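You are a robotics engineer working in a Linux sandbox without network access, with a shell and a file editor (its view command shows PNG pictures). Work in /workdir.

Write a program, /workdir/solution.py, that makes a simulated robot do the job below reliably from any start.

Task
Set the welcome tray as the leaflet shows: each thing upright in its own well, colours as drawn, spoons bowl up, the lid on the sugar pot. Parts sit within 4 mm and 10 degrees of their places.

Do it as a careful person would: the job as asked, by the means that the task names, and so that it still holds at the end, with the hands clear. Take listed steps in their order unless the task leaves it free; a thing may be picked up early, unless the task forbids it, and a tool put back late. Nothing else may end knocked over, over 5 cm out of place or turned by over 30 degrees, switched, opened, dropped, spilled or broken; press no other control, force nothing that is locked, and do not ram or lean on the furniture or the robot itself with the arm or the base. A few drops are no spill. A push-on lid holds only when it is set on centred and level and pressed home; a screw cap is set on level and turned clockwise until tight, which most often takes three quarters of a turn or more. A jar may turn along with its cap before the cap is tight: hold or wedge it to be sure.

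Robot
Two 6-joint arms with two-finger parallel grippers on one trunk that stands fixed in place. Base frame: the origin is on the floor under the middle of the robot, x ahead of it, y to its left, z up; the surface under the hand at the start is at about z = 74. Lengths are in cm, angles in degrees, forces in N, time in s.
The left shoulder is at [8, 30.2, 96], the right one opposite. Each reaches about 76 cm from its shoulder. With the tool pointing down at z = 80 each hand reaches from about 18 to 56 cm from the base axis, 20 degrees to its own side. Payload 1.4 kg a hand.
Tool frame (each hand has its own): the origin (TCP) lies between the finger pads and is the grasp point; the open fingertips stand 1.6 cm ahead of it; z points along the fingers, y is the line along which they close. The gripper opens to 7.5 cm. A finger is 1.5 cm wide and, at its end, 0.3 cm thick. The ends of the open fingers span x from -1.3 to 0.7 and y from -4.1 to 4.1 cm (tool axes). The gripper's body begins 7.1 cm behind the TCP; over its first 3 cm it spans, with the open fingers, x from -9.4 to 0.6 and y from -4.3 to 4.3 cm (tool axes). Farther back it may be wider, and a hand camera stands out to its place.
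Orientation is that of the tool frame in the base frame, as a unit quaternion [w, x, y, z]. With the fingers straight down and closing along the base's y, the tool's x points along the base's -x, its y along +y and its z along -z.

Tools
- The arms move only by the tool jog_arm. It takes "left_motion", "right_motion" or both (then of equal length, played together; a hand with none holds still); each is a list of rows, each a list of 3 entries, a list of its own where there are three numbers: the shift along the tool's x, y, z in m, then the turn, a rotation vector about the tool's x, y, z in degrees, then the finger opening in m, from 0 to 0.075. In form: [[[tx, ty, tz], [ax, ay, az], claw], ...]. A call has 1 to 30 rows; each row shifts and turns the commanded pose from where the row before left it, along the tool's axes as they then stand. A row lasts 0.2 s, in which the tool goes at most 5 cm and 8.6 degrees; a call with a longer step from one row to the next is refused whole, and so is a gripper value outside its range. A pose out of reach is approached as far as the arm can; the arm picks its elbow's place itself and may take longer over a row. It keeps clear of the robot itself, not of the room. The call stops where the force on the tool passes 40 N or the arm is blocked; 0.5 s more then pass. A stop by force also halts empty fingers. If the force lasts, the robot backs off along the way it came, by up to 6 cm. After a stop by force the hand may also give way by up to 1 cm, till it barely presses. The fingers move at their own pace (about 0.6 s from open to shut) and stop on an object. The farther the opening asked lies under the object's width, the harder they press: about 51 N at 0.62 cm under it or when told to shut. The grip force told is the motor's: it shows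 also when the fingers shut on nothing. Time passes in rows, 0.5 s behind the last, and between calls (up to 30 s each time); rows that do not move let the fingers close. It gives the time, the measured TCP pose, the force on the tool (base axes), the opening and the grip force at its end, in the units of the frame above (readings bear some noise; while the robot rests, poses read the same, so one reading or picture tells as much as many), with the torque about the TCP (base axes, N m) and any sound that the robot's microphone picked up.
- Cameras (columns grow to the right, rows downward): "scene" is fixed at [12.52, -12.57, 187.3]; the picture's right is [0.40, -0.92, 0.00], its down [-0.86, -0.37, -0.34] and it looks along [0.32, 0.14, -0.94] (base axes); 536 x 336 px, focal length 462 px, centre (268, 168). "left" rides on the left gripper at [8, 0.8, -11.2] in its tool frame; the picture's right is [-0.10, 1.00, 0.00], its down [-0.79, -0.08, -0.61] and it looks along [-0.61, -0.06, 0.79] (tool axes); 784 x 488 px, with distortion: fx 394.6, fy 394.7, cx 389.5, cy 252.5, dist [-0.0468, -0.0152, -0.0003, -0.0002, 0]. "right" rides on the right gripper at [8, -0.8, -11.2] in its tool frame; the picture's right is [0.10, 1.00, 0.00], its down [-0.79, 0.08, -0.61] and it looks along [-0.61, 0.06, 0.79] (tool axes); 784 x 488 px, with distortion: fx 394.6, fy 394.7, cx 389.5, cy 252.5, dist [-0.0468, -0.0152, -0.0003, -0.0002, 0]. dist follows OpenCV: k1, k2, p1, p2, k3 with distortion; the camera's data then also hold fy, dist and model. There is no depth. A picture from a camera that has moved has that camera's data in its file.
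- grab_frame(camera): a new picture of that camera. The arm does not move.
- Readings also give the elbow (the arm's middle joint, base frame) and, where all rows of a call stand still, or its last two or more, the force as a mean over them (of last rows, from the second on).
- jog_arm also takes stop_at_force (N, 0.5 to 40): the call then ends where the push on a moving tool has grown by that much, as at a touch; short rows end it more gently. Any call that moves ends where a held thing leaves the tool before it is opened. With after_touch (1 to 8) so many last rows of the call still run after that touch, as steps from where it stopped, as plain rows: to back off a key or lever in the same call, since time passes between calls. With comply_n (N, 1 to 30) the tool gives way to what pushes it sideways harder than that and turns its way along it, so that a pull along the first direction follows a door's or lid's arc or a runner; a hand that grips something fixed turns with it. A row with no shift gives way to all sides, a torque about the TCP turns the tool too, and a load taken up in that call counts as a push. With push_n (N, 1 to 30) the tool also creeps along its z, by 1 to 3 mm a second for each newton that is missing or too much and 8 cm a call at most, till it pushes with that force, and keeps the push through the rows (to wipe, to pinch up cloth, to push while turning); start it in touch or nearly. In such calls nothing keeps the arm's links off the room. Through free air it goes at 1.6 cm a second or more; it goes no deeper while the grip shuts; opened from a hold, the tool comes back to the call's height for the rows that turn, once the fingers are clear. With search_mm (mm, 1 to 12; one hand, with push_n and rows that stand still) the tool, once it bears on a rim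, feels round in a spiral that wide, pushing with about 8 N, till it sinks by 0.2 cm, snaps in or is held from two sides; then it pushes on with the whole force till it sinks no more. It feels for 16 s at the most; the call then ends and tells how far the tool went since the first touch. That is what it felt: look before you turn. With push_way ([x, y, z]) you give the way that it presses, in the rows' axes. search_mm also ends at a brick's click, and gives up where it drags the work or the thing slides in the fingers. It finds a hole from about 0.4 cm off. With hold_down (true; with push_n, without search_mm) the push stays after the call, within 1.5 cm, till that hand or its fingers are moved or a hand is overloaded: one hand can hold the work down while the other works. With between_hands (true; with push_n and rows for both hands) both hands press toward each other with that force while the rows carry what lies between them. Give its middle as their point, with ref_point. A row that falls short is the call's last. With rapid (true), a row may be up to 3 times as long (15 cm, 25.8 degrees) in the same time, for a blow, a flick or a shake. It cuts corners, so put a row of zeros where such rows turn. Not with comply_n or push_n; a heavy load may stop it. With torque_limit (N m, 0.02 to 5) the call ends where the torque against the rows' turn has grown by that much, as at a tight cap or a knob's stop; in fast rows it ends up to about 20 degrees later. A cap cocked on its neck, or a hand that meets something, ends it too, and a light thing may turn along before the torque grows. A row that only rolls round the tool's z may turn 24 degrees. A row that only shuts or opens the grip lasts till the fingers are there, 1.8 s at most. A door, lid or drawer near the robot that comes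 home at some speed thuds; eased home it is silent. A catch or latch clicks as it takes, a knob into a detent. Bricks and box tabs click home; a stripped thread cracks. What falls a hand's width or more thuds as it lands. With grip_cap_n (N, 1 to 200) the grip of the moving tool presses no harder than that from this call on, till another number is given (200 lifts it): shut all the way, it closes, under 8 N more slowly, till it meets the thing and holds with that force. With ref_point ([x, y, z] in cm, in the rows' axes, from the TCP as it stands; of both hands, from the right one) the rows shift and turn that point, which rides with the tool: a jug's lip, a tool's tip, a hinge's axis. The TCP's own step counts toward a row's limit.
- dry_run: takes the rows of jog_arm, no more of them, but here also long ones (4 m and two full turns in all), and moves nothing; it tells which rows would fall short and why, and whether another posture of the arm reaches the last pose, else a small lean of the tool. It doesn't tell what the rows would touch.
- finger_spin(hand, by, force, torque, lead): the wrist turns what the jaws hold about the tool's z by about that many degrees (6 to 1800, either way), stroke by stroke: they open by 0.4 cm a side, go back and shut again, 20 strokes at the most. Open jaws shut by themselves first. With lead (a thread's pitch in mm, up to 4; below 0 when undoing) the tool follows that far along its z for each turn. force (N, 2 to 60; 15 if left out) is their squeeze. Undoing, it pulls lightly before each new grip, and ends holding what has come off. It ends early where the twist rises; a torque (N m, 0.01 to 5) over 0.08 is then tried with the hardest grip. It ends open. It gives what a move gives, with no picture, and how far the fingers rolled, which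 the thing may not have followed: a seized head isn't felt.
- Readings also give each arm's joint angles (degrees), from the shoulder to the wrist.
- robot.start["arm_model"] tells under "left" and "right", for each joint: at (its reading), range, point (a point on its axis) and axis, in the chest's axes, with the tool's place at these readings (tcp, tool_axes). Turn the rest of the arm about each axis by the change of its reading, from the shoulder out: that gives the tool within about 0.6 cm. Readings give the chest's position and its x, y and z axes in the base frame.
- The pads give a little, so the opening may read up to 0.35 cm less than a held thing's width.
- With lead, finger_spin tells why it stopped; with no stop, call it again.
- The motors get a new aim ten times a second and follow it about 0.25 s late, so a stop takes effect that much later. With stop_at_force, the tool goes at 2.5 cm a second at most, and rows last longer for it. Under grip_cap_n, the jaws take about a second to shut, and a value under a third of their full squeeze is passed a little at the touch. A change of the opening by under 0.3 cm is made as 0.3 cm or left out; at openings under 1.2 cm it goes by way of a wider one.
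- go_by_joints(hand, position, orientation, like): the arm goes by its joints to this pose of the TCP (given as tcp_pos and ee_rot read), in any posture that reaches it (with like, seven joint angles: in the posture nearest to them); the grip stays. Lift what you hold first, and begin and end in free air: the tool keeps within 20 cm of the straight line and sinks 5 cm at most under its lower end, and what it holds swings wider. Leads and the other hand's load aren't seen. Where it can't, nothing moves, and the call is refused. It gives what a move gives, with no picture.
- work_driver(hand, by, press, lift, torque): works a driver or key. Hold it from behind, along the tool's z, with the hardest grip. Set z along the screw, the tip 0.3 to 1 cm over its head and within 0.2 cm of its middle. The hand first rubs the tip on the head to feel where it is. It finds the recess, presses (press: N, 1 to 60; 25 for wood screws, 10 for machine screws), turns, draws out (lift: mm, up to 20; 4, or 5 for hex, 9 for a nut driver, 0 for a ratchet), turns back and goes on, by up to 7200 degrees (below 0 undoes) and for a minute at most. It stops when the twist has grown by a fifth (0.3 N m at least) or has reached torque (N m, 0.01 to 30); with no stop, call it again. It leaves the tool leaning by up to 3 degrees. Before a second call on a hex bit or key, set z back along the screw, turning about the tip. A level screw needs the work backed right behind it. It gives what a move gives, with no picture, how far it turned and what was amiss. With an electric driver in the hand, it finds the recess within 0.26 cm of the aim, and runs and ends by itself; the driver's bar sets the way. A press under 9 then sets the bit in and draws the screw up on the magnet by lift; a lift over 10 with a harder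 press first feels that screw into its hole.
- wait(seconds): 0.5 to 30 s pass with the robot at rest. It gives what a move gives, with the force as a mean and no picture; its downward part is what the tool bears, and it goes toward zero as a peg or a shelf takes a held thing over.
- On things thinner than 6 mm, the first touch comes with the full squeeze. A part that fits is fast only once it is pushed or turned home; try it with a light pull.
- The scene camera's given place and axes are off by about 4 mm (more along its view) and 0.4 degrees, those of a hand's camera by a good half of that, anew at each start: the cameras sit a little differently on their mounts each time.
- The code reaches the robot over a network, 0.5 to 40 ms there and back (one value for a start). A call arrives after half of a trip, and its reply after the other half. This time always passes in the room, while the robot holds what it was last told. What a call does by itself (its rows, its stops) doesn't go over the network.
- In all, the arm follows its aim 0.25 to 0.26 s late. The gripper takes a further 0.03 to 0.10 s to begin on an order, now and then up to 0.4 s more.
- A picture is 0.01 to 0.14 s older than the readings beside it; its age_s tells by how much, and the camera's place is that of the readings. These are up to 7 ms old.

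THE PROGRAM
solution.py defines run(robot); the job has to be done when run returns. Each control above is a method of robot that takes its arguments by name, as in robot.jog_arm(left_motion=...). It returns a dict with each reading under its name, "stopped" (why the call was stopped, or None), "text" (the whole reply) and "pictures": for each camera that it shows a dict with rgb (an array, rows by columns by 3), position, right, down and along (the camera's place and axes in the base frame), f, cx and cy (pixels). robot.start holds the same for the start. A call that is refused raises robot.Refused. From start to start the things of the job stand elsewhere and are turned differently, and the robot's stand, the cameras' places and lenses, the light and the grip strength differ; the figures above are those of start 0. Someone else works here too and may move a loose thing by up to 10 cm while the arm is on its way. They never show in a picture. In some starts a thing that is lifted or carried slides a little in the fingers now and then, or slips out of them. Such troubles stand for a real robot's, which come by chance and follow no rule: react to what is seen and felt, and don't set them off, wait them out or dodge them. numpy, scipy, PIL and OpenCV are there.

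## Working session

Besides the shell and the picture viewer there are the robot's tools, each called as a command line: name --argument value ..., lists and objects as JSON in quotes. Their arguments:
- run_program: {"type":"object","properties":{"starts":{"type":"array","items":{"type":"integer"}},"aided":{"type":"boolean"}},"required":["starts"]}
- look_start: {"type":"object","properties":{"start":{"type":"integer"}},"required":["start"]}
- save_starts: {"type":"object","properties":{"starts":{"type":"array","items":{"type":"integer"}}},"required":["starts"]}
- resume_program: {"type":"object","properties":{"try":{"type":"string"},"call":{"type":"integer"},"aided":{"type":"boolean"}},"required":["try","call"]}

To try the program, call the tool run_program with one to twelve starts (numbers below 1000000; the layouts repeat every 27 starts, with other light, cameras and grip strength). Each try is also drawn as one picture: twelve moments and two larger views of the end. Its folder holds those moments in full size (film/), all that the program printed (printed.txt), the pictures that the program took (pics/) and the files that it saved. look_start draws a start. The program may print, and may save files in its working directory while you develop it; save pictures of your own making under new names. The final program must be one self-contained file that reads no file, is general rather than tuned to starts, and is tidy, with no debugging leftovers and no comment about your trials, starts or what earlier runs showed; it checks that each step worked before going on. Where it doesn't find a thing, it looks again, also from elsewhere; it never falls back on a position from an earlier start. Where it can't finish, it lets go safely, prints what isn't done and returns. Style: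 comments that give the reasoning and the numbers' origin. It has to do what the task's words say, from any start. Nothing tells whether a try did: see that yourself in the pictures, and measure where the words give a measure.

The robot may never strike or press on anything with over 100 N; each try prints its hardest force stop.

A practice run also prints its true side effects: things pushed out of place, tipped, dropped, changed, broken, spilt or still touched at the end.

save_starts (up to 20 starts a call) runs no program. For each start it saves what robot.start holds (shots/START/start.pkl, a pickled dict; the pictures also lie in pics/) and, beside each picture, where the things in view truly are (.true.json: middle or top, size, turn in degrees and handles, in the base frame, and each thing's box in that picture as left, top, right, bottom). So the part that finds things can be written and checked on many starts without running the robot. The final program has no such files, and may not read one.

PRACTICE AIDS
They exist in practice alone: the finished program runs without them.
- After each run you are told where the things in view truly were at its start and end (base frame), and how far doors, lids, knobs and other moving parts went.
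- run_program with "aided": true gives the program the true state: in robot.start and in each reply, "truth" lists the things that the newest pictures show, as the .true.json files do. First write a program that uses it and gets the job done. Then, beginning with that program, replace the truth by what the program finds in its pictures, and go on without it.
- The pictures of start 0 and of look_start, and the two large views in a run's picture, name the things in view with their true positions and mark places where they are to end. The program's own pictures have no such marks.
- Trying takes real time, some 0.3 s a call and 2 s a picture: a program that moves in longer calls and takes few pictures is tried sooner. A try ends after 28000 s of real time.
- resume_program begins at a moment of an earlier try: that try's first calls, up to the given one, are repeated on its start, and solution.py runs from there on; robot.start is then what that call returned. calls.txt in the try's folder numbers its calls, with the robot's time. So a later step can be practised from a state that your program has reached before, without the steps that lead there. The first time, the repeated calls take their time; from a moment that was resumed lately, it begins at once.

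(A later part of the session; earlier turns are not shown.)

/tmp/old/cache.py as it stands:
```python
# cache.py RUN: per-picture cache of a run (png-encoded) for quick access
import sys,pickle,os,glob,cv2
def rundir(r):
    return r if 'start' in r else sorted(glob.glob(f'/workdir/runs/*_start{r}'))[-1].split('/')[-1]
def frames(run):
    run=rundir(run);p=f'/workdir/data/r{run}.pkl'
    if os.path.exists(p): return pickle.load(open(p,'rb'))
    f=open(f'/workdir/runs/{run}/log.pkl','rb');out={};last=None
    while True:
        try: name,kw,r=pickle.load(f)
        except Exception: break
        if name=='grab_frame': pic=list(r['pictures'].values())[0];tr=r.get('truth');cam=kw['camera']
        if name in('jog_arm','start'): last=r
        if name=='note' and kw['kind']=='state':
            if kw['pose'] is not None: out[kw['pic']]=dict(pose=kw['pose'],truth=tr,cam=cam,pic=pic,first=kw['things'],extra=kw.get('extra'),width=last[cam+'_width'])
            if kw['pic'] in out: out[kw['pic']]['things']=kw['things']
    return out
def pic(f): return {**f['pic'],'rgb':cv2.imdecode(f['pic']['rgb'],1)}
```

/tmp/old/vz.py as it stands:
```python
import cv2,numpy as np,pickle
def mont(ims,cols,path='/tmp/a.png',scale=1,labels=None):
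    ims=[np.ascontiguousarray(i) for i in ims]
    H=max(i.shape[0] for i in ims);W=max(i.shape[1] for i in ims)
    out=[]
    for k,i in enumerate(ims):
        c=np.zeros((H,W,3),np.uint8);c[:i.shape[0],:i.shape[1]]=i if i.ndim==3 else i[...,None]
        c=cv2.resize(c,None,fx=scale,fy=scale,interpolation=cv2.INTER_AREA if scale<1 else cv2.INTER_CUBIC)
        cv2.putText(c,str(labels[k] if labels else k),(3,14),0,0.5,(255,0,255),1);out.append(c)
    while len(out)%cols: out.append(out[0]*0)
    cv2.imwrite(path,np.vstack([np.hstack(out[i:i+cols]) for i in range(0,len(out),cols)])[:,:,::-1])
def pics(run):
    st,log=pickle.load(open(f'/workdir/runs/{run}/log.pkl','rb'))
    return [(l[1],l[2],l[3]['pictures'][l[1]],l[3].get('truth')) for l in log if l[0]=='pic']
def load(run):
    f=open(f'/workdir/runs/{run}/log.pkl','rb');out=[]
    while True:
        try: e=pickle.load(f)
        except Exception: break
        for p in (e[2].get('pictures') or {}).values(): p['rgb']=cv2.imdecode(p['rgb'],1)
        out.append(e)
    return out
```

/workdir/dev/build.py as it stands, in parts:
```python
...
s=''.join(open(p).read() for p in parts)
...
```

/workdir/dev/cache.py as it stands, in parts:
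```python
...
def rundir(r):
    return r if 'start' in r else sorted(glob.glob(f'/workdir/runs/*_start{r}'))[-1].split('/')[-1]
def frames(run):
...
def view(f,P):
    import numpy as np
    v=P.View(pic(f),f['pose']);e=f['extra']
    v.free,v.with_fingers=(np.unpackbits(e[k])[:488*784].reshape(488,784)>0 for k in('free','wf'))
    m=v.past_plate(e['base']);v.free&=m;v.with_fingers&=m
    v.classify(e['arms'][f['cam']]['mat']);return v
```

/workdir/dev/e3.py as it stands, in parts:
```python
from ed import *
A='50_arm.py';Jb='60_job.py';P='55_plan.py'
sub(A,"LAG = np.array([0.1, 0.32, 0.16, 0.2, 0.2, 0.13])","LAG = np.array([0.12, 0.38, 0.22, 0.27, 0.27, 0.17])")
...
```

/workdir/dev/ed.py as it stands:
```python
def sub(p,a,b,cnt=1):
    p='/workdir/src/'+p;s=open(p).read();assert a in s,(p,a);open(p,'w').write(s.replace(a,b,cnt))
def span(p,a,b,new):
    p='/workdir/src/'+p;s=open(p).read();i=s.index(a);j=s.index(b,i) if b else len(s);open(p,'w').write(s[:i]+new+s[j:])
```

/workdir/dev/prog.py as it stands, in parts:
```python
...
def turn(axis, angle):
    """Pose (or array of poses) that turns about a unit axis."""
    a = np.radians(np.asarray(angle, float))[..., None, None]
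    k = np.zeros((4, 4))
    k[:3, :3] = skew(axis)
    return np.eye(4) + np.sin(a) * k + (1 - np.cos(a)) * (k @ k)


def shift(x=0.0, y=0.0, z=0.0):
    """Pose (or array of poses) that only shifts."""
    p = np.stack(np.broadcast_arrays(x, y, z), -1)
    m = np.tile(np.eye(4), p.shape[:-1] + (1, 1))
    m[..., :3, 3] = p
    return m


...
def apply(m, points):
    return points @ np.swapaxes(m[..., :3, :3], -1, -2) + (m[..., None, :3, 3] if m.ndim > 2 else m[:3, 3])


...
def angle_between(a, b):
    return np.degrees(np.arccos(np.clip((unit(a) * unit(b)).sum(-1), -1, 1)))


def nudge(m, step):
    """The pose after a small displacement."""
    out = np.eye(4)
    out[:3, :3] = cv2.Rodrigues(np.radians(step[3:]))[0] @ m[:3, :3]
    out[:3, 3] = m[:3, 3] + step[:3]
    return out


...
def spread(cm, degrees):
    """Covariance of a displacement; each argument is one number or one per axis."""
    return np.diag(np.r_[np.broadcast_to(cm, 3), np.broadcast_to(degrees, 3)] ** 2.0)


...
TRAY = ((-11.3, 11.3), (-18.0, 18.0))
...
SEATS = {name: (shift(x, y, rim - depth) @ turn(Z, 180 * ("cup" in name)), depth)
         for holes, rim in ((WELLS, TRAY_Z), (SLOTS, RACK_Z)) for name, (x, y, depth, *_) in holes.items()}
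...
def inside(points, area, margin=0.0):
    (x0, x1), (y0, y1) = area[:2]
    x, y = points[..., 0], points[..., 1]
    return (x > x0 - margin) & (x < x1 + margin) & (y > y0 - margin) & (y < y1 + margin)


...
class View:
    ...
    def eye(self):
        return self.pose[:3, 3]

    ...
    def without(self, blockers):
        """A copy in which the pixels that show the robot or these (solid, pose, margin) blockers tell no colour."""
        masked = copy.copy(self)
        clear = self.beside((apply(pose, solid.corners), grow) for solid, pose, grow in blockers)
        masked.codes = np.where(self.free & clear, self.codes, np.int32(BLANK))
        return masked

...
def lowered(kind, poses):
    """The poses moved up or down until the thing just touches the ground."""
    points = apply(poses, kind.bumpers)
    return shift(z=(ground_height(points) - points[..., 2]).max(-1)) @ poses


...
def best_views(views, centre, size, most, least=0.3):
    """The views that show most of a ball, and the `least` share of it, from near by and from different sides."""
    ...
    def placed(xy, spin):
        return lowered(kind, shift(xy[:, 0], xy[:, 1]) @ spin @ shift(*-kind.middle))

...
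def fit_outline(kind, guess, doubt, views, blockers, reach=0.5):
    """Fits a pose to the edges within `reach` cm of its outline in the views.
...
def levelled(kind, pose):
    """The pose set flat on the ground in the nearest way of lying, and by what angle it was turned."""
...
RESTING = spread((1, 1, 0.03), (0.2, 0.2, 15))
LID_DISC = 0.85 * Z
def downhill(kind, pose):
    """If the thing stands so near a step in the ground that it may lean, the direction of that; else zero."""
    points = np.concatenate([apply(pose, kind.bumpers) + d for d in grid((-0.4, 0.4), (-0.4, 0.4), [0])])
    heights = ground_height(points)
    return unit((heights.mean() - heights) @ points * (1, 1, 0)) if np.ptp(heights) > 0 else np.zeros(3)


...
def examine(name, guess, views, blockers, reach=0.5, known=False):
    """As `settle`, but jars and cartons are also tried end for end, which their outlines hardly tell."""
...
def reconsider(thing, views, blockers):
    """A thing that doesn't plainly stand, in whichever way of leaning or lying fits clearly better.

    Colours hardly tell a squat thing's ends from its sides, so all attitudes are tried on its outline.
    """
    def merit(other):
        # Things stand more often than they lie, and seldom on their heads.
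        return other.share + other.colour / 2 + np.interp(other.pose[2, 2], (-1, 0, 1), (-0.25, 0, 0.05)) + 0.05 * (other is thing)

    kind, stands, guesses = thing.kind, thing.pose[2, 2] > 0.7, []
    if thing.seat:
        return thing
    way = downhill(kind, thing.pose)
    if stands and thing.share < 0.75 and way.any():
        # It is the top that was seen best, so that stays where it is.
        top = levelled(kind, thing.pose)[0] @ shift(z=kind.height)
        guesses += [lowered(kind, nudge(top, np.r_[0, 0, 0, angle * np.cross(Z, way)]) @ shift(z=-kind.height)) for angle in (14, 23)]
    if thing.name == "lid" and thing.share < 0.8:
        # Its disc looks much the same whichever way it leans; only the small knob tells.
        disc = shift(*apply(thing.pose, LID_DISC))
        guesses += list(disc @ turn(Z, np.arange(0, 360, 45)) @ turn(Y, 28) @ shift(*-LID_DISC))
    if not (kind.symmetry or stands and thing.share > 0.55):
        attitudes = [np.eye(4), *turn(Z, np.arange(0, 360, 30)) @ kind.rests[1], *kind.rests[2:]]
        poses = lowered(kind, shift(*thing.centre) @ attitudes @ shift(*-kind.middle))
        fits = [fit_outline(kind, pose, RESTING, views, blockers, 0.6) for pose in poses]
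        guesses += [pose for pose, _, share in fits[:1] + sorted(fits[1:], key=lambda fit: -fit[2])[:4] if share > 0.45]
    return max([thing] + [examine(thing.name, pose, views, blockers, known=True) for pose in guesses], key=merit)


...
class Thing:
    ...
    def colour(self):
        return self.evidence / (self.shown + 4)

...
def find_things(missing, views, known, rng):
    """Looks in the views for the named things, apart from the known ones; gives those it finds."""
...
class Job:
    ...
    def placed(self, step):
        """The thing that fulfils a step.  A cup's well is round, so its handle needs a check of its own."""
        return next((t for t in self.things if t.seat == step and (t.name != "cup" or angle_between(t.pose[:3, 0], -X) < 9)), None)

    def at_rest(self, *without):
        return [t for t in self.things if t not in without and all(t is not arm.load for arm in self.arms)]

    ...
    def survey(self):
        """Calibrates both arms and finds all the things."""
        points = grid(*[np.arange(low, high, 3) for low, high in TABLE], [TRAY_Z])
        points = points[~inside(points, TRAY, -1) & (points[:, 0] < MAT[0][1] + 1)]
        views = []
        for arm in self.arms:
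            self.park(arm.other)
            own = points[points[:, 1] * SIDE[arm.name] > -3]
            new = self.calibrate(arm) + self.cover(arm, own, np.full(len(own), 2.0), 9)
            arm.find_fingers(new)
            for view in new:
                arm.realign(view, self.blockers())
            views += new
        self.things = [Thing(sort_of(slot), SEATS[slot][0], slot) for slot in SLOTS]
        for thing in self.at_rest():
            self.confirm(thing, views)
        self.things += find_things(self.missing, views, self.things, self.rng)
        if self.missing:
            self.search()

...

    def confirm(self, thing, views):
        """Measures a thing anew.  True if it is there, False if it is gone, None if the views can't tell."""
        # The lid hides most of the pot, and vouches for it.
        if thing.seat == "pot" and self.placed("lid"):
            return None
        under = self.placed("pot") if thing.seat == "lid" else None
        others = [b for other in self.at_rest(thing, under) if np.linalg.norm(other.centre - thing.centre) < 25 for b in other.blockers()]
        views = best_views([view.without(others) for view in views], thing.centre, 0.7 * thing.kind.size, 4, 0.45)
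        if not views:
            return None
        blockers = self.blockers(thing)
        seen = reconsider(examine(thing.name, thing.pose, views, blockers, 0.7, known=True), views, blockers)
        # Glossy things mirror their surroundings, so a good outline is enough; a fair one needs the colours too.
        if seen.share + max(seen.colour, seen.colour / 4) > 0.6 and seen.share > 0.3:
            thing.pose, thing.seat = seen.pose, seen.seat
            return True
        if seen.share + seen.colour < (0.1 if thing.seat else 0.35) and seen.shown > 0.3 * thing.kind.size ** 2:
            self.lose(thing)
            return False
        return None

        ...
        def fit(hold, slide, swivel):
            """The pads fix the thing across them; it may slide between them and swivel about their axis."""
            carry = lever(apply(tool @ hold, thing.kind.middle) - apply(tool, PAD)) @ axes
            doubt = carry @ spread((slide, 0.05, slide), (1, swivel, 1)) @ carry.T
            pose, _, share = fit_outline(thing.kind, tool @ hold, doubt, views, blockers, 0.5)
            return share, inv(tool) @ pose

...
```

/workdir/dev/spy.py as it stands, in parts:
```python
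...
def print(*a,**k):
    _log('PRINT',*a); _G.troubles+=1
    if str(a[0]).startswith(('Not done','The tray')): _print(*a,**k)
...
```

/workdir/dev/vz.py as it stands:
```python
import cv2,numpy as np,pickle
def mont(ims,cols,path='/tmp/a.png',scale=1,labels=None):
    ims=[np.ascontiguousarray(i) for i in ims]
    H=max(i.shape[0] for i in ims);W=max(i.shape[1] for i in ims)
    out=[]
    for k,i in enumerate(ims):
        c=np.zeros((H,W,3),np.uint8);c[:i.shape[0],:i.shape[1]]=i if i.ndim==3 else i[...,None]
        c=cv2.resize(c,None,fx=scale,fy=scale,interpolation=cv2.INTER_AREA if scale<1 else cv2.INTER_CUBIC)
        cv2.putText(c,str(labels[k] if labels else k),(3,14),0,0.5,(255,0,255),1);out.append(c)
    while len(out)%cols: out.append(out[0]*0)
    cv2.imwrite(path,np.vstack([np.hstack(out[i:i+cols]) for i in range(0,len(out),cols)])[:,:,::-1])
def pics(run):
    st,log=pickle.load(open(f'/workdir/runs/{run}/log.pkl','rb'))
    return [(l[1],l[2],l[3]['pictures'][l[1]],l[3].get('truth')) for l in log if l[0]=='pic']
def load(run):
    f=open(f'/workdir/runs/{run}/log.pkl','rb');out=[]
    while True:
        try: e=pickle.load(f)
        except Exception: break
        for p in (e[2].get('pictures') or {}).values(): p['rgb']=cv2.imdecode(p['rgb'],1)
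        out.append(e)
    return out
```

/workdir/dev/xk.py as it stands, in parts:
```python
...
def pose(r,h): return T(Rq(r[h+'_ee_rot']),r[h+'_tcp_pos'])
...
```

```bash
cd /workdir/dev; cat ov.py | head -40; grep -n "lid" ../runs/044_start16/log.txt | sed -n 1,60p | cut -c1-220
```

```text
# ov.py RUN pic[:name[:radius]] ...   overlays of believed outlines
from prog import *
import vz,sys,glob
from cache import frames,pic
def draw(f,name=None,R=None,n=480,marks=True):
    v=View(pic(f),f["pose"]);T=[Thing(a,p) for a,p,_ in f['things']];T+=[Thing(a,p) for a,p,_ in f['first'] if a not in [t.name for t in T]]
    if name:
        th=min([t for t in T if t.name.startswith(name)],key=lambda t:np.linalg.norm(t.centre-v.eye)-100*any(a['load'] is not None and T.index(t)==a['load'] for a in f['extra']['arms'].values()))
        u=v.project(th.centre);R=(R or th.kind.size*1.3)*v.lens.focal[0]/((th.centre-v.eye)@v.pose[:3,2]);k=n/2/R;size=(n,n)
    else: u=np.array([392,244]);k=1;size=(784,488)
    o=np.array(size)/2
    im=cv2.warpAffine(v.rgb,np.array([[k,0,o[0]-k*u[0]],[0,k,o[1]-k*u[1]]]),size,flags=cv2.INTER_CUBIC)
    bl=[b for t in T for b in t.blockers(0)]
    if marks:
      for t in T:
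        for p in (v.project(outline(t.kind,t.pose,v,FIXED+[b for o2 in T if o2 is not t for b in o2.blockers(0)])[0])-u)*k+o: cv2.circle(im,tuple(int(round(x)) for x in p),int(k>1.5),(255,0,255),-1)
      P=LANDMARKS[LANDMARKS[:,9]==0,:3];P=P[v.sees(P,bl)]
      for p in (v.project(P)-u)*k+o: cv2.circle(im,tuple(int(round(x)) for x in p),int(k>1.5),(0,255,255),-1)
    return im[::-1,::-1]
if __name__=='__main__':
    F=frames(sys.argv[1]);ims=[];lab=[]
    for a in sys.argv[2:]:
        p=a.lstrip('-').split(':');ims.append(draw(F[int(p[0])],p[1] if len(p)>1 else None,float(p[2]) if len(p)>2 else None,marks=a[0]!='-'));lab.append(a)
    vz.mont(ims,min(len(ims),3 if ims[0].shape[1]<500 else 2),labels=lab)
49:  87  found lid  [-21.37 -13.84  76.42] c0.64 s0.51 
60:  98    glide [ 0.18 -0.02 -0.31] miss [0.02 0.08 0.18] 0.5 
61:  99    glide [-0.02 -0.07 -2.78] miss [0.04 0.03 0.04] 0.1 
62: 100    glide [-0.04 -0.03 -0.84] miss [ 0.01 -0.06 -0.07] 0.2 
64: 102    glide [0. 0. 3.] miss [-0.09 -0.07 -0.38] 0.2 [ 8.3  23.29 77.8 ]
70: 109    glide [ 0.04  0.05 -0.44] miss [ 0.01 -0.12 -0.06] 0.1 [ 6.06 14.07 78.34]
71: 110    glide [-0.01  0.12 -0.44] miss [-0.03 -0.01  0.09] 0.2 [ 6.   14.19 77.99]
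72: 111    glide [ 0.03  0.01 -0.34] miss [0.05 0.04 0.01] 0.3 [ 6.11 14.26 77.66]
73: 112    glide [-0.05 -0.04 -0.76] miss [-0.01  0.02  0.1 ] 0.3 [ 6.05 14.25 77.  ]
74: 113    glide [ 0.01 -0.02 -0.5 ] miss [0.01 0.02 0.12] 0.5 [ 6.1  14.24 76.62]
75: 114    glide [-0.01 -0.02 -1.  ] miss [0.03 0.   0.11] 0.6 [ 6.13 14.21 75.74]
76: 115    glide [-0.03 -0.   -0.49] miss [0.04 0.   0.47] 0.6 [ 6.13 14.22 75.72]
81: 120    glide [0.   0.01 3.  ] miss [-0.05 -0.03 -0.26] 0.1 
99: 134    glide [-0.15 -0.08 -0.78] miss [-0.03 -0.04 -0.06] 0.2 
100: 135    glide [ 0.03  0.04 -2.54] miss [ 0.04 -0.03  0.07] 0.2 
101: 136    glide [-0.04  0.03 -0.87] miss [0.01 0.04 0.11] 0.3 
103: 138    glide [0. 0. 3.] miss [-0.03 -0.04 -0.54] 0.8 [-4.81 25.41 77.66]
109: 146    glide [ 0.19 -0.18 -1.42] miss [-0.1  -0.05 -0.04] 0.5 [ 5.93  8.33 78.36]
110: 147    glide [ 0.1   0.05 -0.46] miss [-0.14 -0.04 -0.32] 0.4 [ 5.89  8.35 77.58]
111: 148    glide [0.14 0.04 0.07] miss [ 0.21 -0.04  0.11] 0.4 [ 6.29  8.36 77.76]
112: 149    glide [-0.21  0.04 -0.86] miss [-0.03  0.04  0.02] 0.2 [ 6.04  8.45 76.92]
113: 150    glide [ 0.03 -0.04 -0.5 ] miss [-0.04  0.02 -0.1 ] 0.3 [ 6.02  8.39 76.32]
114: 151    glide [ 0.04 -0.02 -1.01] miss [-0.03  0.03  0.51] 0.4 [ 6.04  8.44 75.83]
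115: 152    glide [ 0.03 -0.03 -0.5 ] miss [-0.02  0.03  0.5 ] 0.3 [ 6.05  8.44 75.83]
120: 157    glide [0.01 0.   3.  ] miss [-0.02  0.   -0.24] 0.2 
130: 171    glide [ 0.06  0.   -1.  ] miss [-0.02 -0.01  0.04] 0.2 
131: 172    glide [ 0.02  0.01 -1.77] miss [-0.01 -0.11 -0.42] 0.4 
132: 173    glide [ 0.01  0.11 -0.38] miss [-0.11 -0.05 -0.22] 0.3 
133: 174    glide [0.11 0.05 0.22] miss [ 0.04 -0.03  0.08] 0.3 
135: 176    glide [0. 0. 3.] miss [0.01 0.   0.15] 0.1 [ 8.41 31.11 78.33]
141: 183    glide [-0.02 -0.19 -1.61] miss [-0.01 -0.01 -0.03] 0.1 [ 6.03  2.59 78.37]
142: 184    glide [ 0.01  0.01 -0.47] miss [0.02 0.05 0.  ] 0.1 [ 6.08  2.66 77.9 ]
143: 185    glide [-0.02 -0.05 -0.25] miss [ 0.01 -0.01  0.09] 0.2 [ 6.07  2.6  77.74]
144: 186    glide [-0.01  0.01 -0.84] miss [0.07 0.   0.02] 0.2 [ 6.13  2.61 76.92]
145: 187    glide [-0.07 -0.   -0.5 ] miss [0.08 0.02 0.08] 0.1 [ 6.12  2.62 76.5 ]
146: 188    glide [-0.08 -0.02 -1.  ] miss [0.17 0.06 0.24] 0.1 [ 6.23  2.66 75.74]
147: 189    glide [-0.17 -0.06 -0.5 ] miss [0.2  0.09 0.48] 0.2 [ 6.27  2.69 75.72]
152: 194    glide [0.   0.03 3.  ] miss [-0.03 -0.04 -0.24] 0.1 
164: 208    glide [-0.03  0.08 -0.49] miss [-0.01 -0.04  0.01] 0.4 
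165: 209    glide [ 0.    0.04 -2.84] miss [0.02 0.03 0.02] 0.2 
166: 210    glide [-0.02 -0.03 -0.82] miss [-0.03 -0.01  0.03] 0.2 
168: 212    glide [0. 0. 3.] miss [-0.13 -0.   -0.17] 0.1 [-19.91   8.01  78.02]
174: 219    glide [ 0.02 -0.21 -1.18] miss [0.01 0.05 0.12] 0.2 [ 6.08 -3.56 78.52]
175: 220    glide [-0.01 -0.05 -0.62] miss [-0.04 -0.04  0.02] 0.1 [ 6.02 -3.63 77.92]
176: 221    glide [ 0.04  0.04 -0.27] miss [ 0.01 -0.    0.02] 0.1 [ 6.07 -3.6  77.67]
177: 222    glide [-0.01  0.   -0.77] miss [ 0.04 -0.    0.07] 0.1 [ 6.1  -3.6  76.97]
178: 223    glide [-0.04  0.   -0.5 ] miss [0.02 0.   0.  ] 0.1 [ 6.08 -3.6  76.47]
179: 224    glide [-0.02 -0.   -1.  ] miss [ 0.05 -0.03  0.22] 0.3 [ 6.12 -3.64 75.7 ]
180: 225    glide [-0.05  0.03 -0.5 ] miss [0.05 0.   0.47] 0.1 [ 6.11 -3.6  75.67]
185: 230    glide [ 0.   -0.08  3.  ] miss [-0.11  0.04 -0.35] 0.6 
197: 246    glide [-0.1   0.19 -0.61] miss [-0.18 -0.13 -0.09] 0.4 
198: 247    glide [ 0.18  0.13 -0.8 ] miss [ 0.02 -0.05 -0.04] 0.3 
199: 248    glide [-0.02  0.05 -0.76] miss [-0.02  0.01 -0.09] 0.2 
201: 250    glide [0. 0. 3.] miss [ 0.03 -0.04 -0.06] 0.1 [-2.89 45.4  77.73]
207: 258    glide [-0.19 -0.18 -1.17] miss [ 0.03  0.11 -0.09] 0.2 [-16.55  -0.29  76.11]
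208: 259    glide [-0.03 -0.11 -1.41] miss [ 0.04 -0.11  0.45] 0.4 [-16.56  -0.55  75.15]
209: 260    glide [-0.04  0.11 -0.49] miss [ 0.09 -0.1   0.48] 0.6 [-16.49  -0.56  75.14]
211: 263    glide [ 0.02 -0.    3.  ] miss [ 0.01  0.   -0.23] 0.3 
220: 280    glide [-0.08 -0.04 -0.49] miss [ 0.05 -0.02 -0.04] 0.1 
221: 281    glide [-0.05  0.02 -2.77] miss [ 0.04 -0.02 -0.01] 0.2 
```

```bash
cd /workdir/dev; awk '$1+0>=563 && $1+0<=680' ../runs/044_start16/log.txt | grep -v "^ *[0-9]*  *glide" | cut -c1-200 | head -70; python ov.py 044_start16 -135:pot:6 -136:pot:6 -137:pot:6 -138:pot:6 -139:pot:6 -140:pot:6
```

```text
 563 ===== lid cpu 151
 565 PICK lid right [-21.37 -13.84  76.42] lean 3 w1.3 site [0.21 0.   2.7 ] [-18.   4.  62.  21.  -1. -16.]
 568   pic 125 right 207/0.81 d0.03,0.02
 568   confirm lid True  c0.75 s0.96 d0.25  
 568   confirm cup True  c0.42 s0.65 d0.09  err[-0.08 -0.01 -0.01] tilt 0/0
 571   pic 126 right 31/0.97 d0.01,0.03
 571   confirm lid True  c0.74 s0.95 d0.01  
 571   confirm cup None  c-0.09 s0.45 d0.02  err[-0.08 -0.01 -0.01] tilt 0/0
 577 PRINT lid: the fingers met something at the lid
 578 SEARCH ['lid']
 581   pic 127 right 85/0.52 d0.05,0.10 89/0.55 d0.07,0.16 89/0.55 d0.21,0.25
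 584   pic 128 right 61/0.45 d0.03,0.08 74/0.55 d0.05,0.20 86/0.66 d0.62,0.04
 587   pic 129 right 204/0.79 d0.01,0.06
 590   pic 130 right 212/0.77 d0.09,0.20
 590   confirm teal capsule True  c0.69 s0.81 d0.08  err[-0.08  0.08  0.  ] tilt 0/0
 590   confirm cup True  c0.39 s0.71 d0.05  err[ 0.02 -0.02 -0.  ] tilt 0/0
 590   confirm cup True  c0.62 s0.73 d0.08  err[-0.06 -0.02  0.03] tilt 0/0
 590 SEARCHED, missing []
 592 PICK lid right [-21.22 -13.85  76.25] lean -3 w1.3 site [0.12 0.   2.73] [-27.  12.  54.  28.   5.  -5.]
 595   pic 131 right 201/0.76 d0.04,0.07
 595   confirm lid True  c0.80 s0.91 d0.08  
 595   confirm cup True  c0.37 s0.46 d0.24  err[-0.17  0.18 -0.  ] tilt 0/0
 598   pic 132 right 17/0.25 d0.02,0.02 29/0.41 d0.06,0.06 49/0.79 d1.09,0.03
 598   confirm lid True  c0.83 s0.78 d0.34  
 598   confirm cup True  c0.38 s0.52 d0.08  err[-0.14  0.11 -0.  ] tilt 0/0
 602   shut (20.0,) 1.29 15.3
 607   witness dist 29 angle 46 slant 62 cpu 1.2
 607  PUT [-0.13 -5.37 79.5 ] 0.7 lean -16 [-11.  34.  11.  49.  16.  79.]
 608   pic 133 right 131/0.83 d0.03,0.05
 609   pic 134 left 150/0.77 d0.06,0.13
 609   load  s0.20 w1.27 dh [0. 0. 0. 0. 0. 0.] foot [-0.14 -5.69 82.41] 
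 614 PRINT lid: the lid slipped out of the fingers
 618 SEARCH ['lid']
 621   pic 135 right 169/0.82 d0.04,0.04
 624   pic 136 right 321/0.87 d0.03,0.07
 627   pic 137 right 236/0.76 d0.02,0.05
 630   pic 138 right 176/0.88 d0.03,0.05
 630   confirm cup True  c0.49 s0.80 d0.14  err[ 0.09 -0.15  0.  ] tilt 0/0
 630   confirm cup True  c0.51 s0.78 d0.18  err[ 0.01 -0.02 -0.  ] tilt 0/0
 633   pic 139 right 361/0.80 d0.03,0.08
 636   pic 140 right 300/0.83 d0.03,0.10
 639   pic 141 right 202/0.80 d0.01,0.05
 642   pic 142 right 259/0.72 d0.01,0.05 262/0.73 d0.04,0.09
 645   pic 143 right 367/0.78 d0.00,0.01
 648   pic 144 right 165/0.71 d0.03,0.06 170/0.73 d0.06,0.11
 651   pic 145 right 50/0.70 d0.03,0.07 51/0.72 d0.03,0.08
 654   pic 146 right 99/0.77 d0.03,0.05
 657   pic 147 right 236/0.71 d0.04,0.07 242/0.72 d0.05,0.07
 663   pic 148 left 10/0.12 d0.02,0.06 52/0.64 d0.15,0.39
 666   pic 149 left 274/0.77 d0.04,0.19
 669   pic 150 left 300/0.72 d0.07,0.17
 672   pic 151 left 30/0.42 d0.04,0.10 53/0.74 d0.15,0.35
 675   pic 152 left 241/0.72 d0.03,0.09
 678   pic 153 left 273/0.79 d0.01,0.07
```

View /tmp/a.png

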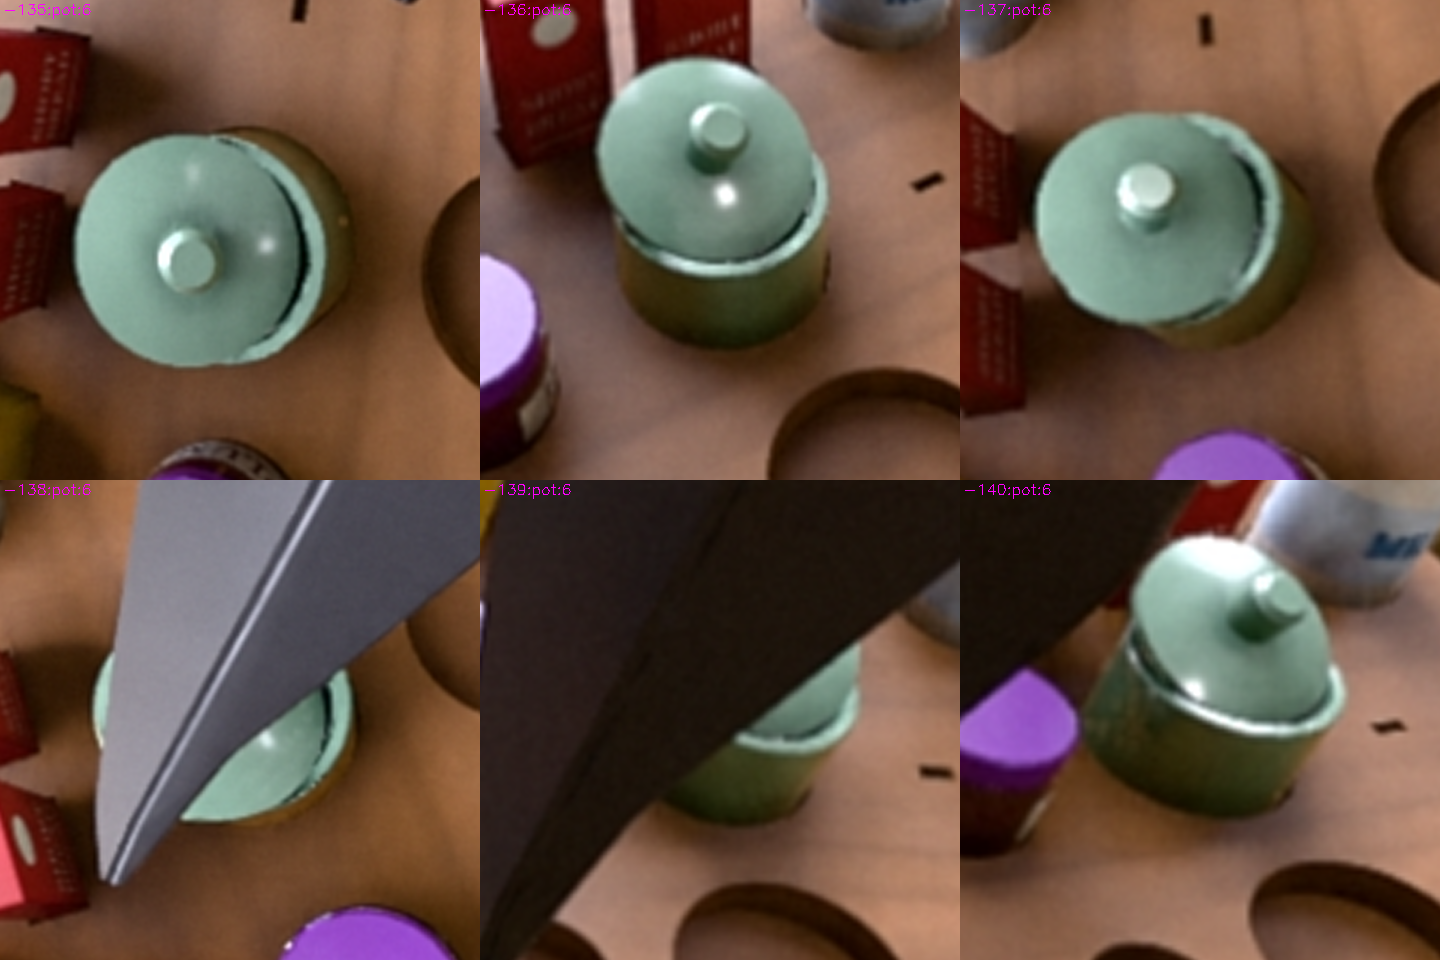

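```bash
cd /workdir/dev; export OMP_NUM_THREADS=1; cat > /tmp/e1.py <<'E'
from ed import *
span('40_things.py','''    kind, stands, guesses = thing.kind''','''    return max([thing] + [examine(''','''    kind, stands, guesses = thing.kind, thing.pose[2, 2] > 0.7, []
    if thing.name == "lid" and thing.share < 0.8:
        # Its disc looks much the same whichever way it leans; only the small knob tells.
        leaning = shift(*apply(thing.pose, LID_DISC)) @ turn(Z, np.arange(0, 360, 45)) @ turn(Y, 28) @ shift(*-LID_DISC)
        fits = [fit_outline(kind, pose, spread(0.6, 10), views, blockers, 0.8) for pose in leaning]
        guesses.append(max(fits, key=lambda fit: fit[2])[0])
    way = downhill(kind, thing.pose)
    if not thing.seat and stands and thing.share < 0.75 and way.any():
        # It is the top that was seen best, so that stays where it is.
        top = levelled(kind, thing.pose)[0] @ shift(z=kind.height)
        guesses += [lowered(kind, nudge(top, np.r_[0, 0, 0, angle * np.cross(Z, way)]) @ shift(z=-kind.height)) for angle in (14, 23)]
    if not (thing.seat or kind.symmetry or stands and thing.share > 0.55):
        attitudes = [np.eye(4), *turn(Z, np.arange(0, 360, 30)) @ kind.rests[1], *kind.rests[2:]]
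        poses = lowered(kind, shift(*thing.centre) @ attitudes @ shift(*-kind.middle))
        fits = [fit_outline(kind, pose, RESTING, views, blockers, 0.6) for pose in poses]
        guesses += [pose for pose, _, share in fits[:1] + sorted(fits[1:], key=lambda fit: -fit[2])[:4] if share > 0.45]
''')
span('60_job.py','''    def confirm(self, thing, views):''','''        # Glossy things mirror''','''    def sighting(self, thing, views):
        """The thing as the views show it near its known pose; None if they don't show that place."""
        under = self.placed("pot") if thing.name == "lid" and inside(thing.centre, TRAY) else None
        others = [b for other in self.at_rest(thing, under) if np.linalg.norm(other.centre - thing.centre) < 25 for b in other.blockers()]
        views = best_views([view.without(others) for view in views], thing.centre, 0.7 * thing.kind.size, 4, 0.45)
        blockers = self.blockers(thing)
        return reconsider(examine(thing.name, thing.pose, views, blockers, 0.7, known=True), views, blockers) if views else None

    def confirm(self, thing, views):
        """Measures a thing anew.  True if it is there, False if it is gone, None if the views can't tell."""
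        # The lid hides most of the pot, and vouches for it.
        if thing.seat == "pot" and self.placed("lid") or not (seen := self.sighting(thing, views)):
            return None
''')
sub('60_job.py','''            self.things += find_things(self.missing, views, self.things, self.rng)
            self.last_seen = None
''','''            # Dropped on the pot, the lid doesn't stand out by its colour.
            if "lid" in self.missing and self.placed("pot"):
                lid = self.sighting(Thing("lid", shift(z=0.4) @ SEATS["lid"][0]), views)
                if lid and lid.share > 0.6 and lid.colour > 0.4:
                    self.things.append(lid)
            self.things += find_things(self.missing, views, self.things, self.rng)
            self.last_seen = None
''')
E
PYTHONPATH=.:$PYTHONPATH python /tmp/e1.py; python build.py rec spy; python rc.py 044_start16 lid 131 131,132 127,128,129,130
cat > sl.py <<'E'
# sl.py RUN pics: lid on pot replay
import sys,time,numpy as np
import prog as P
from cache import frames,view
np.set_printoptions(precision=2,suppress=True,linewidth=200)
F=frames(sys.argv[1])
for a in sys.argv[2:]:
    fs=[F[int(k)] for k in a.split(',')];V=[view(f,P) for f in fs];e=fs[-1]['extra']
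    J=P.Job.__new__(P.Job);J.base=e['base'];J.things=[P.Thing(*t) for t in fs[-1]['first'] if t[0]!='lid'];J.arms=[]
    t=time.process_time();s=J.sighting(P.Thing('lid',P.shift(z=0.4)@P.SEATS['lid'][0]),V)
    print(a,s and (s.seat,f's{s.share:.2f} c{s.colour:.2f} tilt {P.angle_between(s.pose[:3,2],P.Z):.0f}',s.pose[:3,2],s.pose[:3,3]),f'{time.process_time()-t:.1f}s')
E
python sl.py 044_start16 135,136,137,138 135,136 139,140,141,142,143 127,128,129,130 123,124; grep -h "confirm lid True lid" ../runs/04*_start*/log.txt | awk '{print $6,$7}' | sort | uniq -c | sort -k3 | head -40
```

```text
131 True s0.91 c0.80 tilt 9 [-0.14  0.06  0.99] h112 None 0.0s
131,132 True s0.90 c0.78 tilt 37 [-0.6   0.02  0.8 ] h-179 None 0.6s
135,136,137,138 (None, 's0.92 c0.91 tilt 21', array([-0.35, -0.04,  0.93]), array([ 0.74, -5.27, 80.06])) 1.0s
135,136 (None, 's0.67 c0.87 tilt 10', array([0.16, 0.07, 0.99]), array([-0.32, -5.53, 79.64])) 0.8s
139,140,141,142,143 (None, 's0.86 c0.85 tilt 26', array([-0.44, -0.04,  0.9 ]), array([ 0.77, -5.26, 80.03])) 0.6s
127,128,129,130 ('lid', 's0.77 c0.21 tilt 0', array([0., 0., 1.]), array([-0.18, -5.38, 79.48])) 0.4s
123,124 ('lid', 's0.69 c0.13 tilt 1', array([0.  , 0.02, 1.  ]), array([-0.07, -5.37, 79.35])) 1.0s
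      1 c0.74 s0.83
      1 c0.78 s0.83
      1 c0.89 s0.83
      1 c0.64 s0.85
      1 c0.73 s0.86
      1 c0.87 s0.86
      1 c0.78 s0.88
      1 c0.76 s0.89
      1 c0.79 s0.89
      1 c0.92 s0.89
      2 c0.85 s0.89
      1 c0.80 s0.90
      1 c0.84 s0.90
      1 c0.75 s0.91
      1 c0.85 s0.91
      1 c0.73 s0.92
      1 c0.75 s0.92
      1 c0.76 s0.92
      1 c0.86 s0.92
      1 c0.79 s0.93
      1 c0.84 s0.93
      1 c0.86 s0.93
      1 c0.66 s0.94
      1 c0.77 s0.94
      1 c0.78 s0.94
      1 c0.70 s0.95
      1 c0.84 s0.95
      1 c0.74 s0.96Traceback (most recent call last):
  File "/workdir/dev/rc.py", line 11, in <module>
    th=[t for t in J.things if t.name.startswith(sys.argv[2]) and not t.seat];th=min(th,key=lambda t:np.linalg.norm(t.centre-V[-1].eye))
                                                                                 ~~~^^^^^^^^^^^^^^^^^^^^^^^^^^^^^^^^^^^^^^^^^^^^^^^^^^^^
ValueError: min() iterable argument is empty
```

```bash
cd /workdir/dev; grep -H " load " ../runs/04[0-4]_start*/log.txt ../runs/03[5-9]_start*/log.txt | awk '{for(i=1;i<=NF;i++) if($i ~ /^s0\./) {s=substr($i,2)+0; if(s<0.45) print}}' | cut -c9-200; grep -h " load " ../runs/04[0-4]_start*/log.txt ../runs/03[5-9]_start*/log.txt | wc -l;  awk '$1+0>=0' ../runs/044_start10/log.txt | grep -A60 "===== cup 2" | cut -c1-200 | grep -v "  glide"
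```

```text
044_start16/log.txt: 609   load  s0.20 w1.27 dh [0. 0. 0. 0. 0. 0.] foot [-0.14 -5.69 82.41] 
038_start15/log.txt:1085   load  s0.34 w5.67 dh [-0.08  0.01  0.06  0.04 -0.56  0.59] foot [  2.21 -23.4   77.23] err[-0.04  0.8   0.63] tilt 1/21
038_start15/log.txt:1091   load  s0.36 w5.64 dh [-0.05  0.02  0.01 -0.22 -0.36  0.44] foot [  2.26 -23.34  76.46] err[-0.09  0.91  0.57] tilt 0/20
038_start15/log.txt:1097   load  s0.36 w5.64 dh [-0.05 -0.01  0.02  0.14 -0.82  0.12] foot [  2.44 -23.44  76.43] err[-0.02  0.83  0.53] tilt 0/20
038_start15/log.txt:1103   load  s0.36 w5.64 dh [-0.04 -0.   -0.   -0.01 -0.85  0.24] foot [  2.57 -23.48  76.53] err[-0.1   0.81  0.52] tilt 1/20
038_start15/log.txt:1109   load  s0.39 w5.64 dh [-0.08 -0.    0.02  0.23 -1.75  0.15] foot [  2.4  -23.54  76.4 ] err[-0.05  0.69  0.5 ] tilt 1/19
038_start15/log.txt:1121   load  s0.43 w5.64 dh [-0.08 -0.    0.04  0.16 -1.62 -0.02] foot [ -3.78 -23.48  76.55] err[-0.1   0.53  0.45] tilt 1/17
038_start18/log.txt:1221   load  s0.33 w3.38 dh [ 0.05 -0.    0.   -0.27 -0.42  0.05] foot [-9.98 29.92 76.18] err[ 0.88  0.24 -0.72] tilt 0/46
937
 845 ===== cup 2 cpu 163
 847 PICK cup right [-22.12 -15.04  77.83] lean -15 w5.7 site [0.  0.  3.4] [-26.  18.  50.  36.  15.   4.]
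 850   pic 185 right 131/0.70 d0.03,0.05 141/0.75 d0.04,0.09
 850   confirm cup True  c0.33 s0.78 d0.30  err[-0.08 -0.08 -0.03] tilt 20/24
 850 PRINT cup 2: the cup needs another grip
 851 PRINT cup 2: nothing found that can be moved there
 851 SEARCH ['cup']
 854   pic 186 right 160/0.71 d0.05,0.11 172/0.76 d0.09,0.19
 857   pic 187 right 90/0.65 d0.03,0.14 92/0.67 d0.07,0.17
 860   pic 188 right 178/0.66 d0.02,0.03 179/0.67 d0.08,0.14
 863   pic 189 right 59/0.55 d0.03,0.06 59/0.55 d0.04,0.07 60/0.56 d0.10,0.00
 863 SEARCHED, missing []
 865 PICK cup right [-22.17 -15.04  77.82] lean -16 w5.7 site [0.  0.  3.4] [-27.  20.  49.  37.  15.   5.]
 868   pic 190 right 131/0.79 d0.03,0.07
 868   confirm cup True  c0.43 s0.77 d0.28  err[-0.07 -0.06 -0.15] tilt 20/24
 868 PRINT cup 2: the cup needs another grip
 871 PICK cup right [-22.34 -15.21  77.68] lean -15 w5.7 site [0.  0.  4.4] [ 15.  13.  55.  34. -18. -12.]
 874   pic 191 right 43/0.61 d0.02,0.08 52/0.74 d0.04,0.19
 874   confirm cup True  c0.71 s0.79 d0.21  err[-0.12 -0.25 -0.25] tilt 18/24
 877   pic 192 right 20/0.50 d0.01,0.02 23/0.56 d0.03,0.07 36/0.61 d3.48,0.16
 877   confirm cup True  c0.74 s0.79 d0.09  err[-0.15 -0.26 -0.17] tilt 17/24
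 882   shut (20.0,) 5.63 16.7
 887   witness dist 45 angle 80 slant 73 cpu 1.4
 887  PUT [  2.4 -35.4  75.2] 0 lean -28 [-15.  52.  -9.  48. -28. -90.]
 888   pic 193 right 33/0.75 d0.02,0.03
 889   pic 194 left 99/0.80 d0.05,0.07
 889   load  s0.54 w5.63 dh [ 0.05 -0.01  0.01  0.23 -2.52  0.09] foot [  2.75 -35.05  77.46] err[-0.12  0.12 -0.01] tilt 4/9
 892  DOWN True [-0.06 -0.18  0.26]
 897   pic 195 right 33/0.52 d0.01,0.01 63/0.98 d0.21,0.28
 898   pic 196 left 100/0.81 d0.01,0.02
 898   confirm cup True  c0.61 s0.59 d0.35  err[-0.01  0.17  0.02] tilt 0/0
 902 PICK cup right [  2.37 -35.28  78.12] lean 24 w5.7 site [0.  0.  4.4] [-30.  39.   5.  23.   4. -11.]
 905   pic 197 right 37/0.76 d0.02,0.01
 905   confirm cup True  c0.53 s0.60 d0.06  err[ 0.06  0.13 -0.01] tilt 0/0
 908   pic 198 right 26/0.62 d0.02,0.03 34/0.81 d0.05,0.05
 908   confirm cup True  c0.53 s0.64 d0.02  err[ 0.06  0.13 -0.01] tilt 0/0
 912   shut (20.0,) 5.67 17.3
 917   witness dist 34 angle 113 slant 60 cpu 1.1
 917  PUT [ -7.35 -14.    76.2 ] 1.2 lean 24 [ -8.  15.  39.  27.  22. -66.]
 918   pic 199 right 68/0.50 d0.02,0.03 78/0.56 d0.30,0.29 83/0.61 d0.55,0.10
 919   pic 200 left 92/0.65 d0.02,0.02 94/0.67 d0.03,0.03
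 919   load  s0.66 w5.67 dh [-0.1   0.02  0.05 -0.03  0.09  0.3 ] foot [ -7.79 -14.19  79.16] err[-0.24  0.09  0.08] tilt 1/1
```

```bash
cd /workdir/dev; awk '$1+0>=917' ../runs/044_start10/log.txt | grep -v "confirm [^c]" | cut -c1-200 | head -60; cat > ch.py <<'E'
# ch.py RUN...: cup heading estimates against the truth
import sys,numpy as np
import prog as P
from cache import frames,rundir
for run in sys.argv[1:]:
    F=frames(run);out=[]
    for k,f in F.items():
        o=f['extra']['o']
        if o is None: continue
        for (n,p,s),(n0,p0,s0) in zip(f['things'],f['first']):
            if n=='cup' and n0=='cup' and (not np.allclose(p,p0)):
                c=[t for t in f['truth'] or [] if 'cup' in t['name'] and np.linalg.norm(t['centre']-o-P.apply(p,np.array([1.05,0,2.9])))<1.5]
                if c:
                    h=np.degrees(np.arctan2(p[1,0],p[0,0]));out.append(f"{k}{'S' if s else ''}:{(h-c[0]['turn']+180)%360-180:.0f}"+(f"({c[0]['turn']%360:.0f})" if s else ''))
    print(rundir(run),*out)
E
python - <<'E'
from cache import frames
F=frames('044_start10');print([t for t in F[199]['truth'] if 'cup' in t['name']])
E
```

```text
 917   witness dist 34 angle 113 slant 60 cpu 1.1
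 917  PUT [ -7.35 -14.    76.2 ] 1.2 lean 24 [ -8.  15.  39.  27.  22. -66.]
 918   pic 199 right 68/0.50 d0.02,0.03 78/0.56 d0.30,0.29 83/0.61 d0.55,0.10
 919   pic 200 left 92/0.65 d0.02,0.02 94/0.67 d0.03,0.03
 919   load  s0.66 w5.67 dh [-0.1   0.02  0.05 -0.03  0.09  0.3 ] foot [ -7.79 -14.19  79.16] err[-0.24  0.09  0.08] tilt 1/1
 920    glide [ 0.37  0.14 -0.77] miss [-0.18 -0.04 -0.12] 0.8 [ -7.59 -14.06  78.27]
 921    glide [ 0.18  0.04 -0.38] miss [-0.1  -0.   -0.13] 0.8 [ -7.51 -13.99  77.77]
 922    glide [ 0.1   0.   -0.12] miss [ 0.   -0.    0.03] 0.2 [ -7.36 -14.01  77.68]
 923    glide [-0.    0.   -0.78] miss [ 0.05 -0.    0.02] 0.3 [ -7.32 -14.    76.92]
 924    glide [-0.05  0.   -0.5 ] miss [0.03 0.02 0.03] 0.2 [ -7.34 -13.98  76.45]
 925    glide [-0.03 -0.02 -0.5 ] miss [0.01 0.06 0.3 ] 0.2 [ -7.36 -13.94  76.24]
 926    glide [-0.01 -0.06 -0.5 ] miss [0.01 0.04 0.48] 0.1 [ -7.34 -13.96  76.22]
 927   pic 201 right 19/0.18 d0.04,0.04 81/0.76 d0.20,0.05
 928   pic 202 left 77/0.63 d0.01,0.02 78/0.64 d0.02,0.05
 928   load  s0.64 w5.67 dh [-0.2  -0.04  0.04  0.1  -1.85 -0.43] foot [ -7.28 -13.75  76.38] err[-0.13  0.3   0.16] tilt 2/0
 928  DOWN True [0.07 0.25 0.18]
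 931    glide [-0.  0.  3.] miss [ 0.19 -0.   -0.01] 0.6 
 933   pic 203 right 86/0.47 d0.02,0.01 114/0.62 d0.11,0.21
 934   pic 204 left 88/0.64 d0.00,0.02 87/0.63 d0.01,0.02
 934   confirm cup True cup 2 c0.05 s0.60 d0.21 [ -7.34 -14.01  79.18] err[0.7  1.15 0.07] tilt 1/0
 938 PICK cup right [ -7.34 -14.01  79.18] lean 25 w5.7 site [0.  0.  4.4] [  2.  13.  43.  19. -19.  48.]
 941   pic 205 right 77/0.72 d0.04,0.08 77/0.72 d0.08,0.11
 941   confirm cup True cup 2 c0.16 s0.58 d0.07 [ -7.27 -13.99  79.2 ] err[0.5  1.07 0.08] tilt 1/0
 941 PRINT cup 2: the cup needs another grip
 944 PICK cup right [ -7.27 -13.99  79.2 ] lean 25 w5.7 site [0.  0.  4.4] [  3.  15.  39.  27. -22.  64.]
 947   pic 206 right 80/0.68 d0.03,0.08 81/0.69 d0.03,0.15
 947   confirm cup True cup 2 c0.23 s0.59 d0.04 [ -7.24 -13.98  79.19] err[0.51 1.07 0.07] tilt 1/0
 950   pic 207 right 70/0.65 d0.02,0.03 70/0.65 d0.04,0.08
 950   confirm cup True cup 2 c0.21 s0.59 d0.02 [ -7.25 -13.98  79.19] err[0.49 1.07 0.07] tilt 1/0
 951    glide [-0.01 -0.04 -0.53] miss [ 0.06 -0.02  0.02] 0.2 
 952    glide [-0.07  0.02 -2.26] miss [ 0.06 -0.01  0.05] 0.1 
 953    glide [-0.06  0.01 -0.85] miss [-0.02 -0.04 -0.09] 0.1 
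 954   shut (20.0,) 5.71 17.9
 955    glide [0. 0. 3.] miss [-0.32 -0.02 -0.33] 0.7 [ -7.67 -14.1   78.96]
 959   witness dist 33 angle 67 slant 63 cpu 1.4
 959  PUT [ -7.35 -14.    76.2 ] 1.2 lean 24 [-3. 10. 48.  9.  1. -2.]
 960   pic 208 right 103/0.87 d0.02,0.04
 961   pic 209 left 130/0.77 d0.02,0.03
 961   load  s0.55 w5.71 dh [ 0.09  0.03 -0.05 -0.46 -0.44  0.11] foot [ -7.68 -13.9   79.4 ] err[-0.67  1.01  0.1 ] tilt 0/1
 962    glide [ 0.32 -0.08 -1.  ] miss [-0.17  0.03 -0.03] 0.3 [ -7.52 -13.95  78.37]
 963    glide [ 0.17 -0.03 -0.47] miss [-0.19 -0.   -0.26] 0.5 [ -7.58 -13.99  77.64]
 964    glide [0.19 0.   0.01] miss [-0.03  0.01 -0.05] 0.1 [ -7.38 -14.    77.6 ]
 965    glide [ 0.03 -0.01 -0.7 ] miss [0.04 0.01 0.08] 0.2 [ -7.32 -13.99  76.98]
 966    glide [-0.04 -0.01 -0.5 ] miss [-0.01 -0.01  0.01] 0.3 [ -7.38 -14.02  76.49]
 967    glide [ 0.01  0.01 -0.5 ] miss [-0.   -0.01  0.36] 0.0 [ -7.35 -14.01  76.35]
 968   pic 210 right 60/0.72 d0.04,0.06
 969   pic 211 left 108/0.74 d0.01,0.01
 969   load  s0.57 w5.71 dh [-0.03 -0.    0.02  0.12 -0.46  0.13] foot [ -7.28 -14.06  76.34] err[-0.6   0.99  0.13] tilt 0/1
 969  DOWN True [ 0.07 -0.06  0.14]
 972    glide [0.   0.03 3.  ] miss [ 0.23 -0.04  0.1 ] 0.5 
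 974   pic 212 right 129/0.87 d0.01,0.04
 975   pic 213 left 135/0.79 d0.01,0.01
 975   confirm cup True cup 2 c0.27 s0.66 d0.13 [ -7.32 -13.97  79.14] err[-0.    0.1   0.02] tilt 1/0
 979 PICK cup right [ -7.32 -13.97  79.14] lean 25 w5.7 site [0.  0.  4.4] [ -9.  20.  33.  38.  25. -89.]
 982   pic 214 right 104/0.69 d0.03,0.04 106/0.70 d0.06,0.06
 982   confirm cup True cup 2 c0.02 s0.63 d0.05 [ -7.33 -14.01  79.15] err[-0.09  0.1   0.03] tilt 1/0
 985   pic 215 right 95/0.59 d0.02,0.04 108/0.68 d0.06,0.05
 985   confirm cup True cup 2 c-0.10 s0.65 d0.03 [ -7.33 -14.04  79.16] err[0.06 0.   0.05] tilt 1/0
 986    glide [-0.08 -0.05 -0.61] miss [-0.    0.07 -0.05] 0.3 
 987    glide [ 0.   -0.07 -2.19] miss [ 0.05 -0.01  0.02] 0.1 
[{'name': 'blue rimmed cup', 'centre': [34.6, -31.7, 82.0], 'size': [7.8, 5.7, 5.8], 'yaw': -178.0, 'tilt': 1, 'foot_top_z': [79.0, 84.9]}, {'name': 'blue rimmed cup', 'centre': [34.8, -23.3, 79.1], 'size': [7.8, 5.7, 5.8], 'yaw': 175.0, 'tilt': 0, 'foot_top_z': [76.2, 82.0]}]
```

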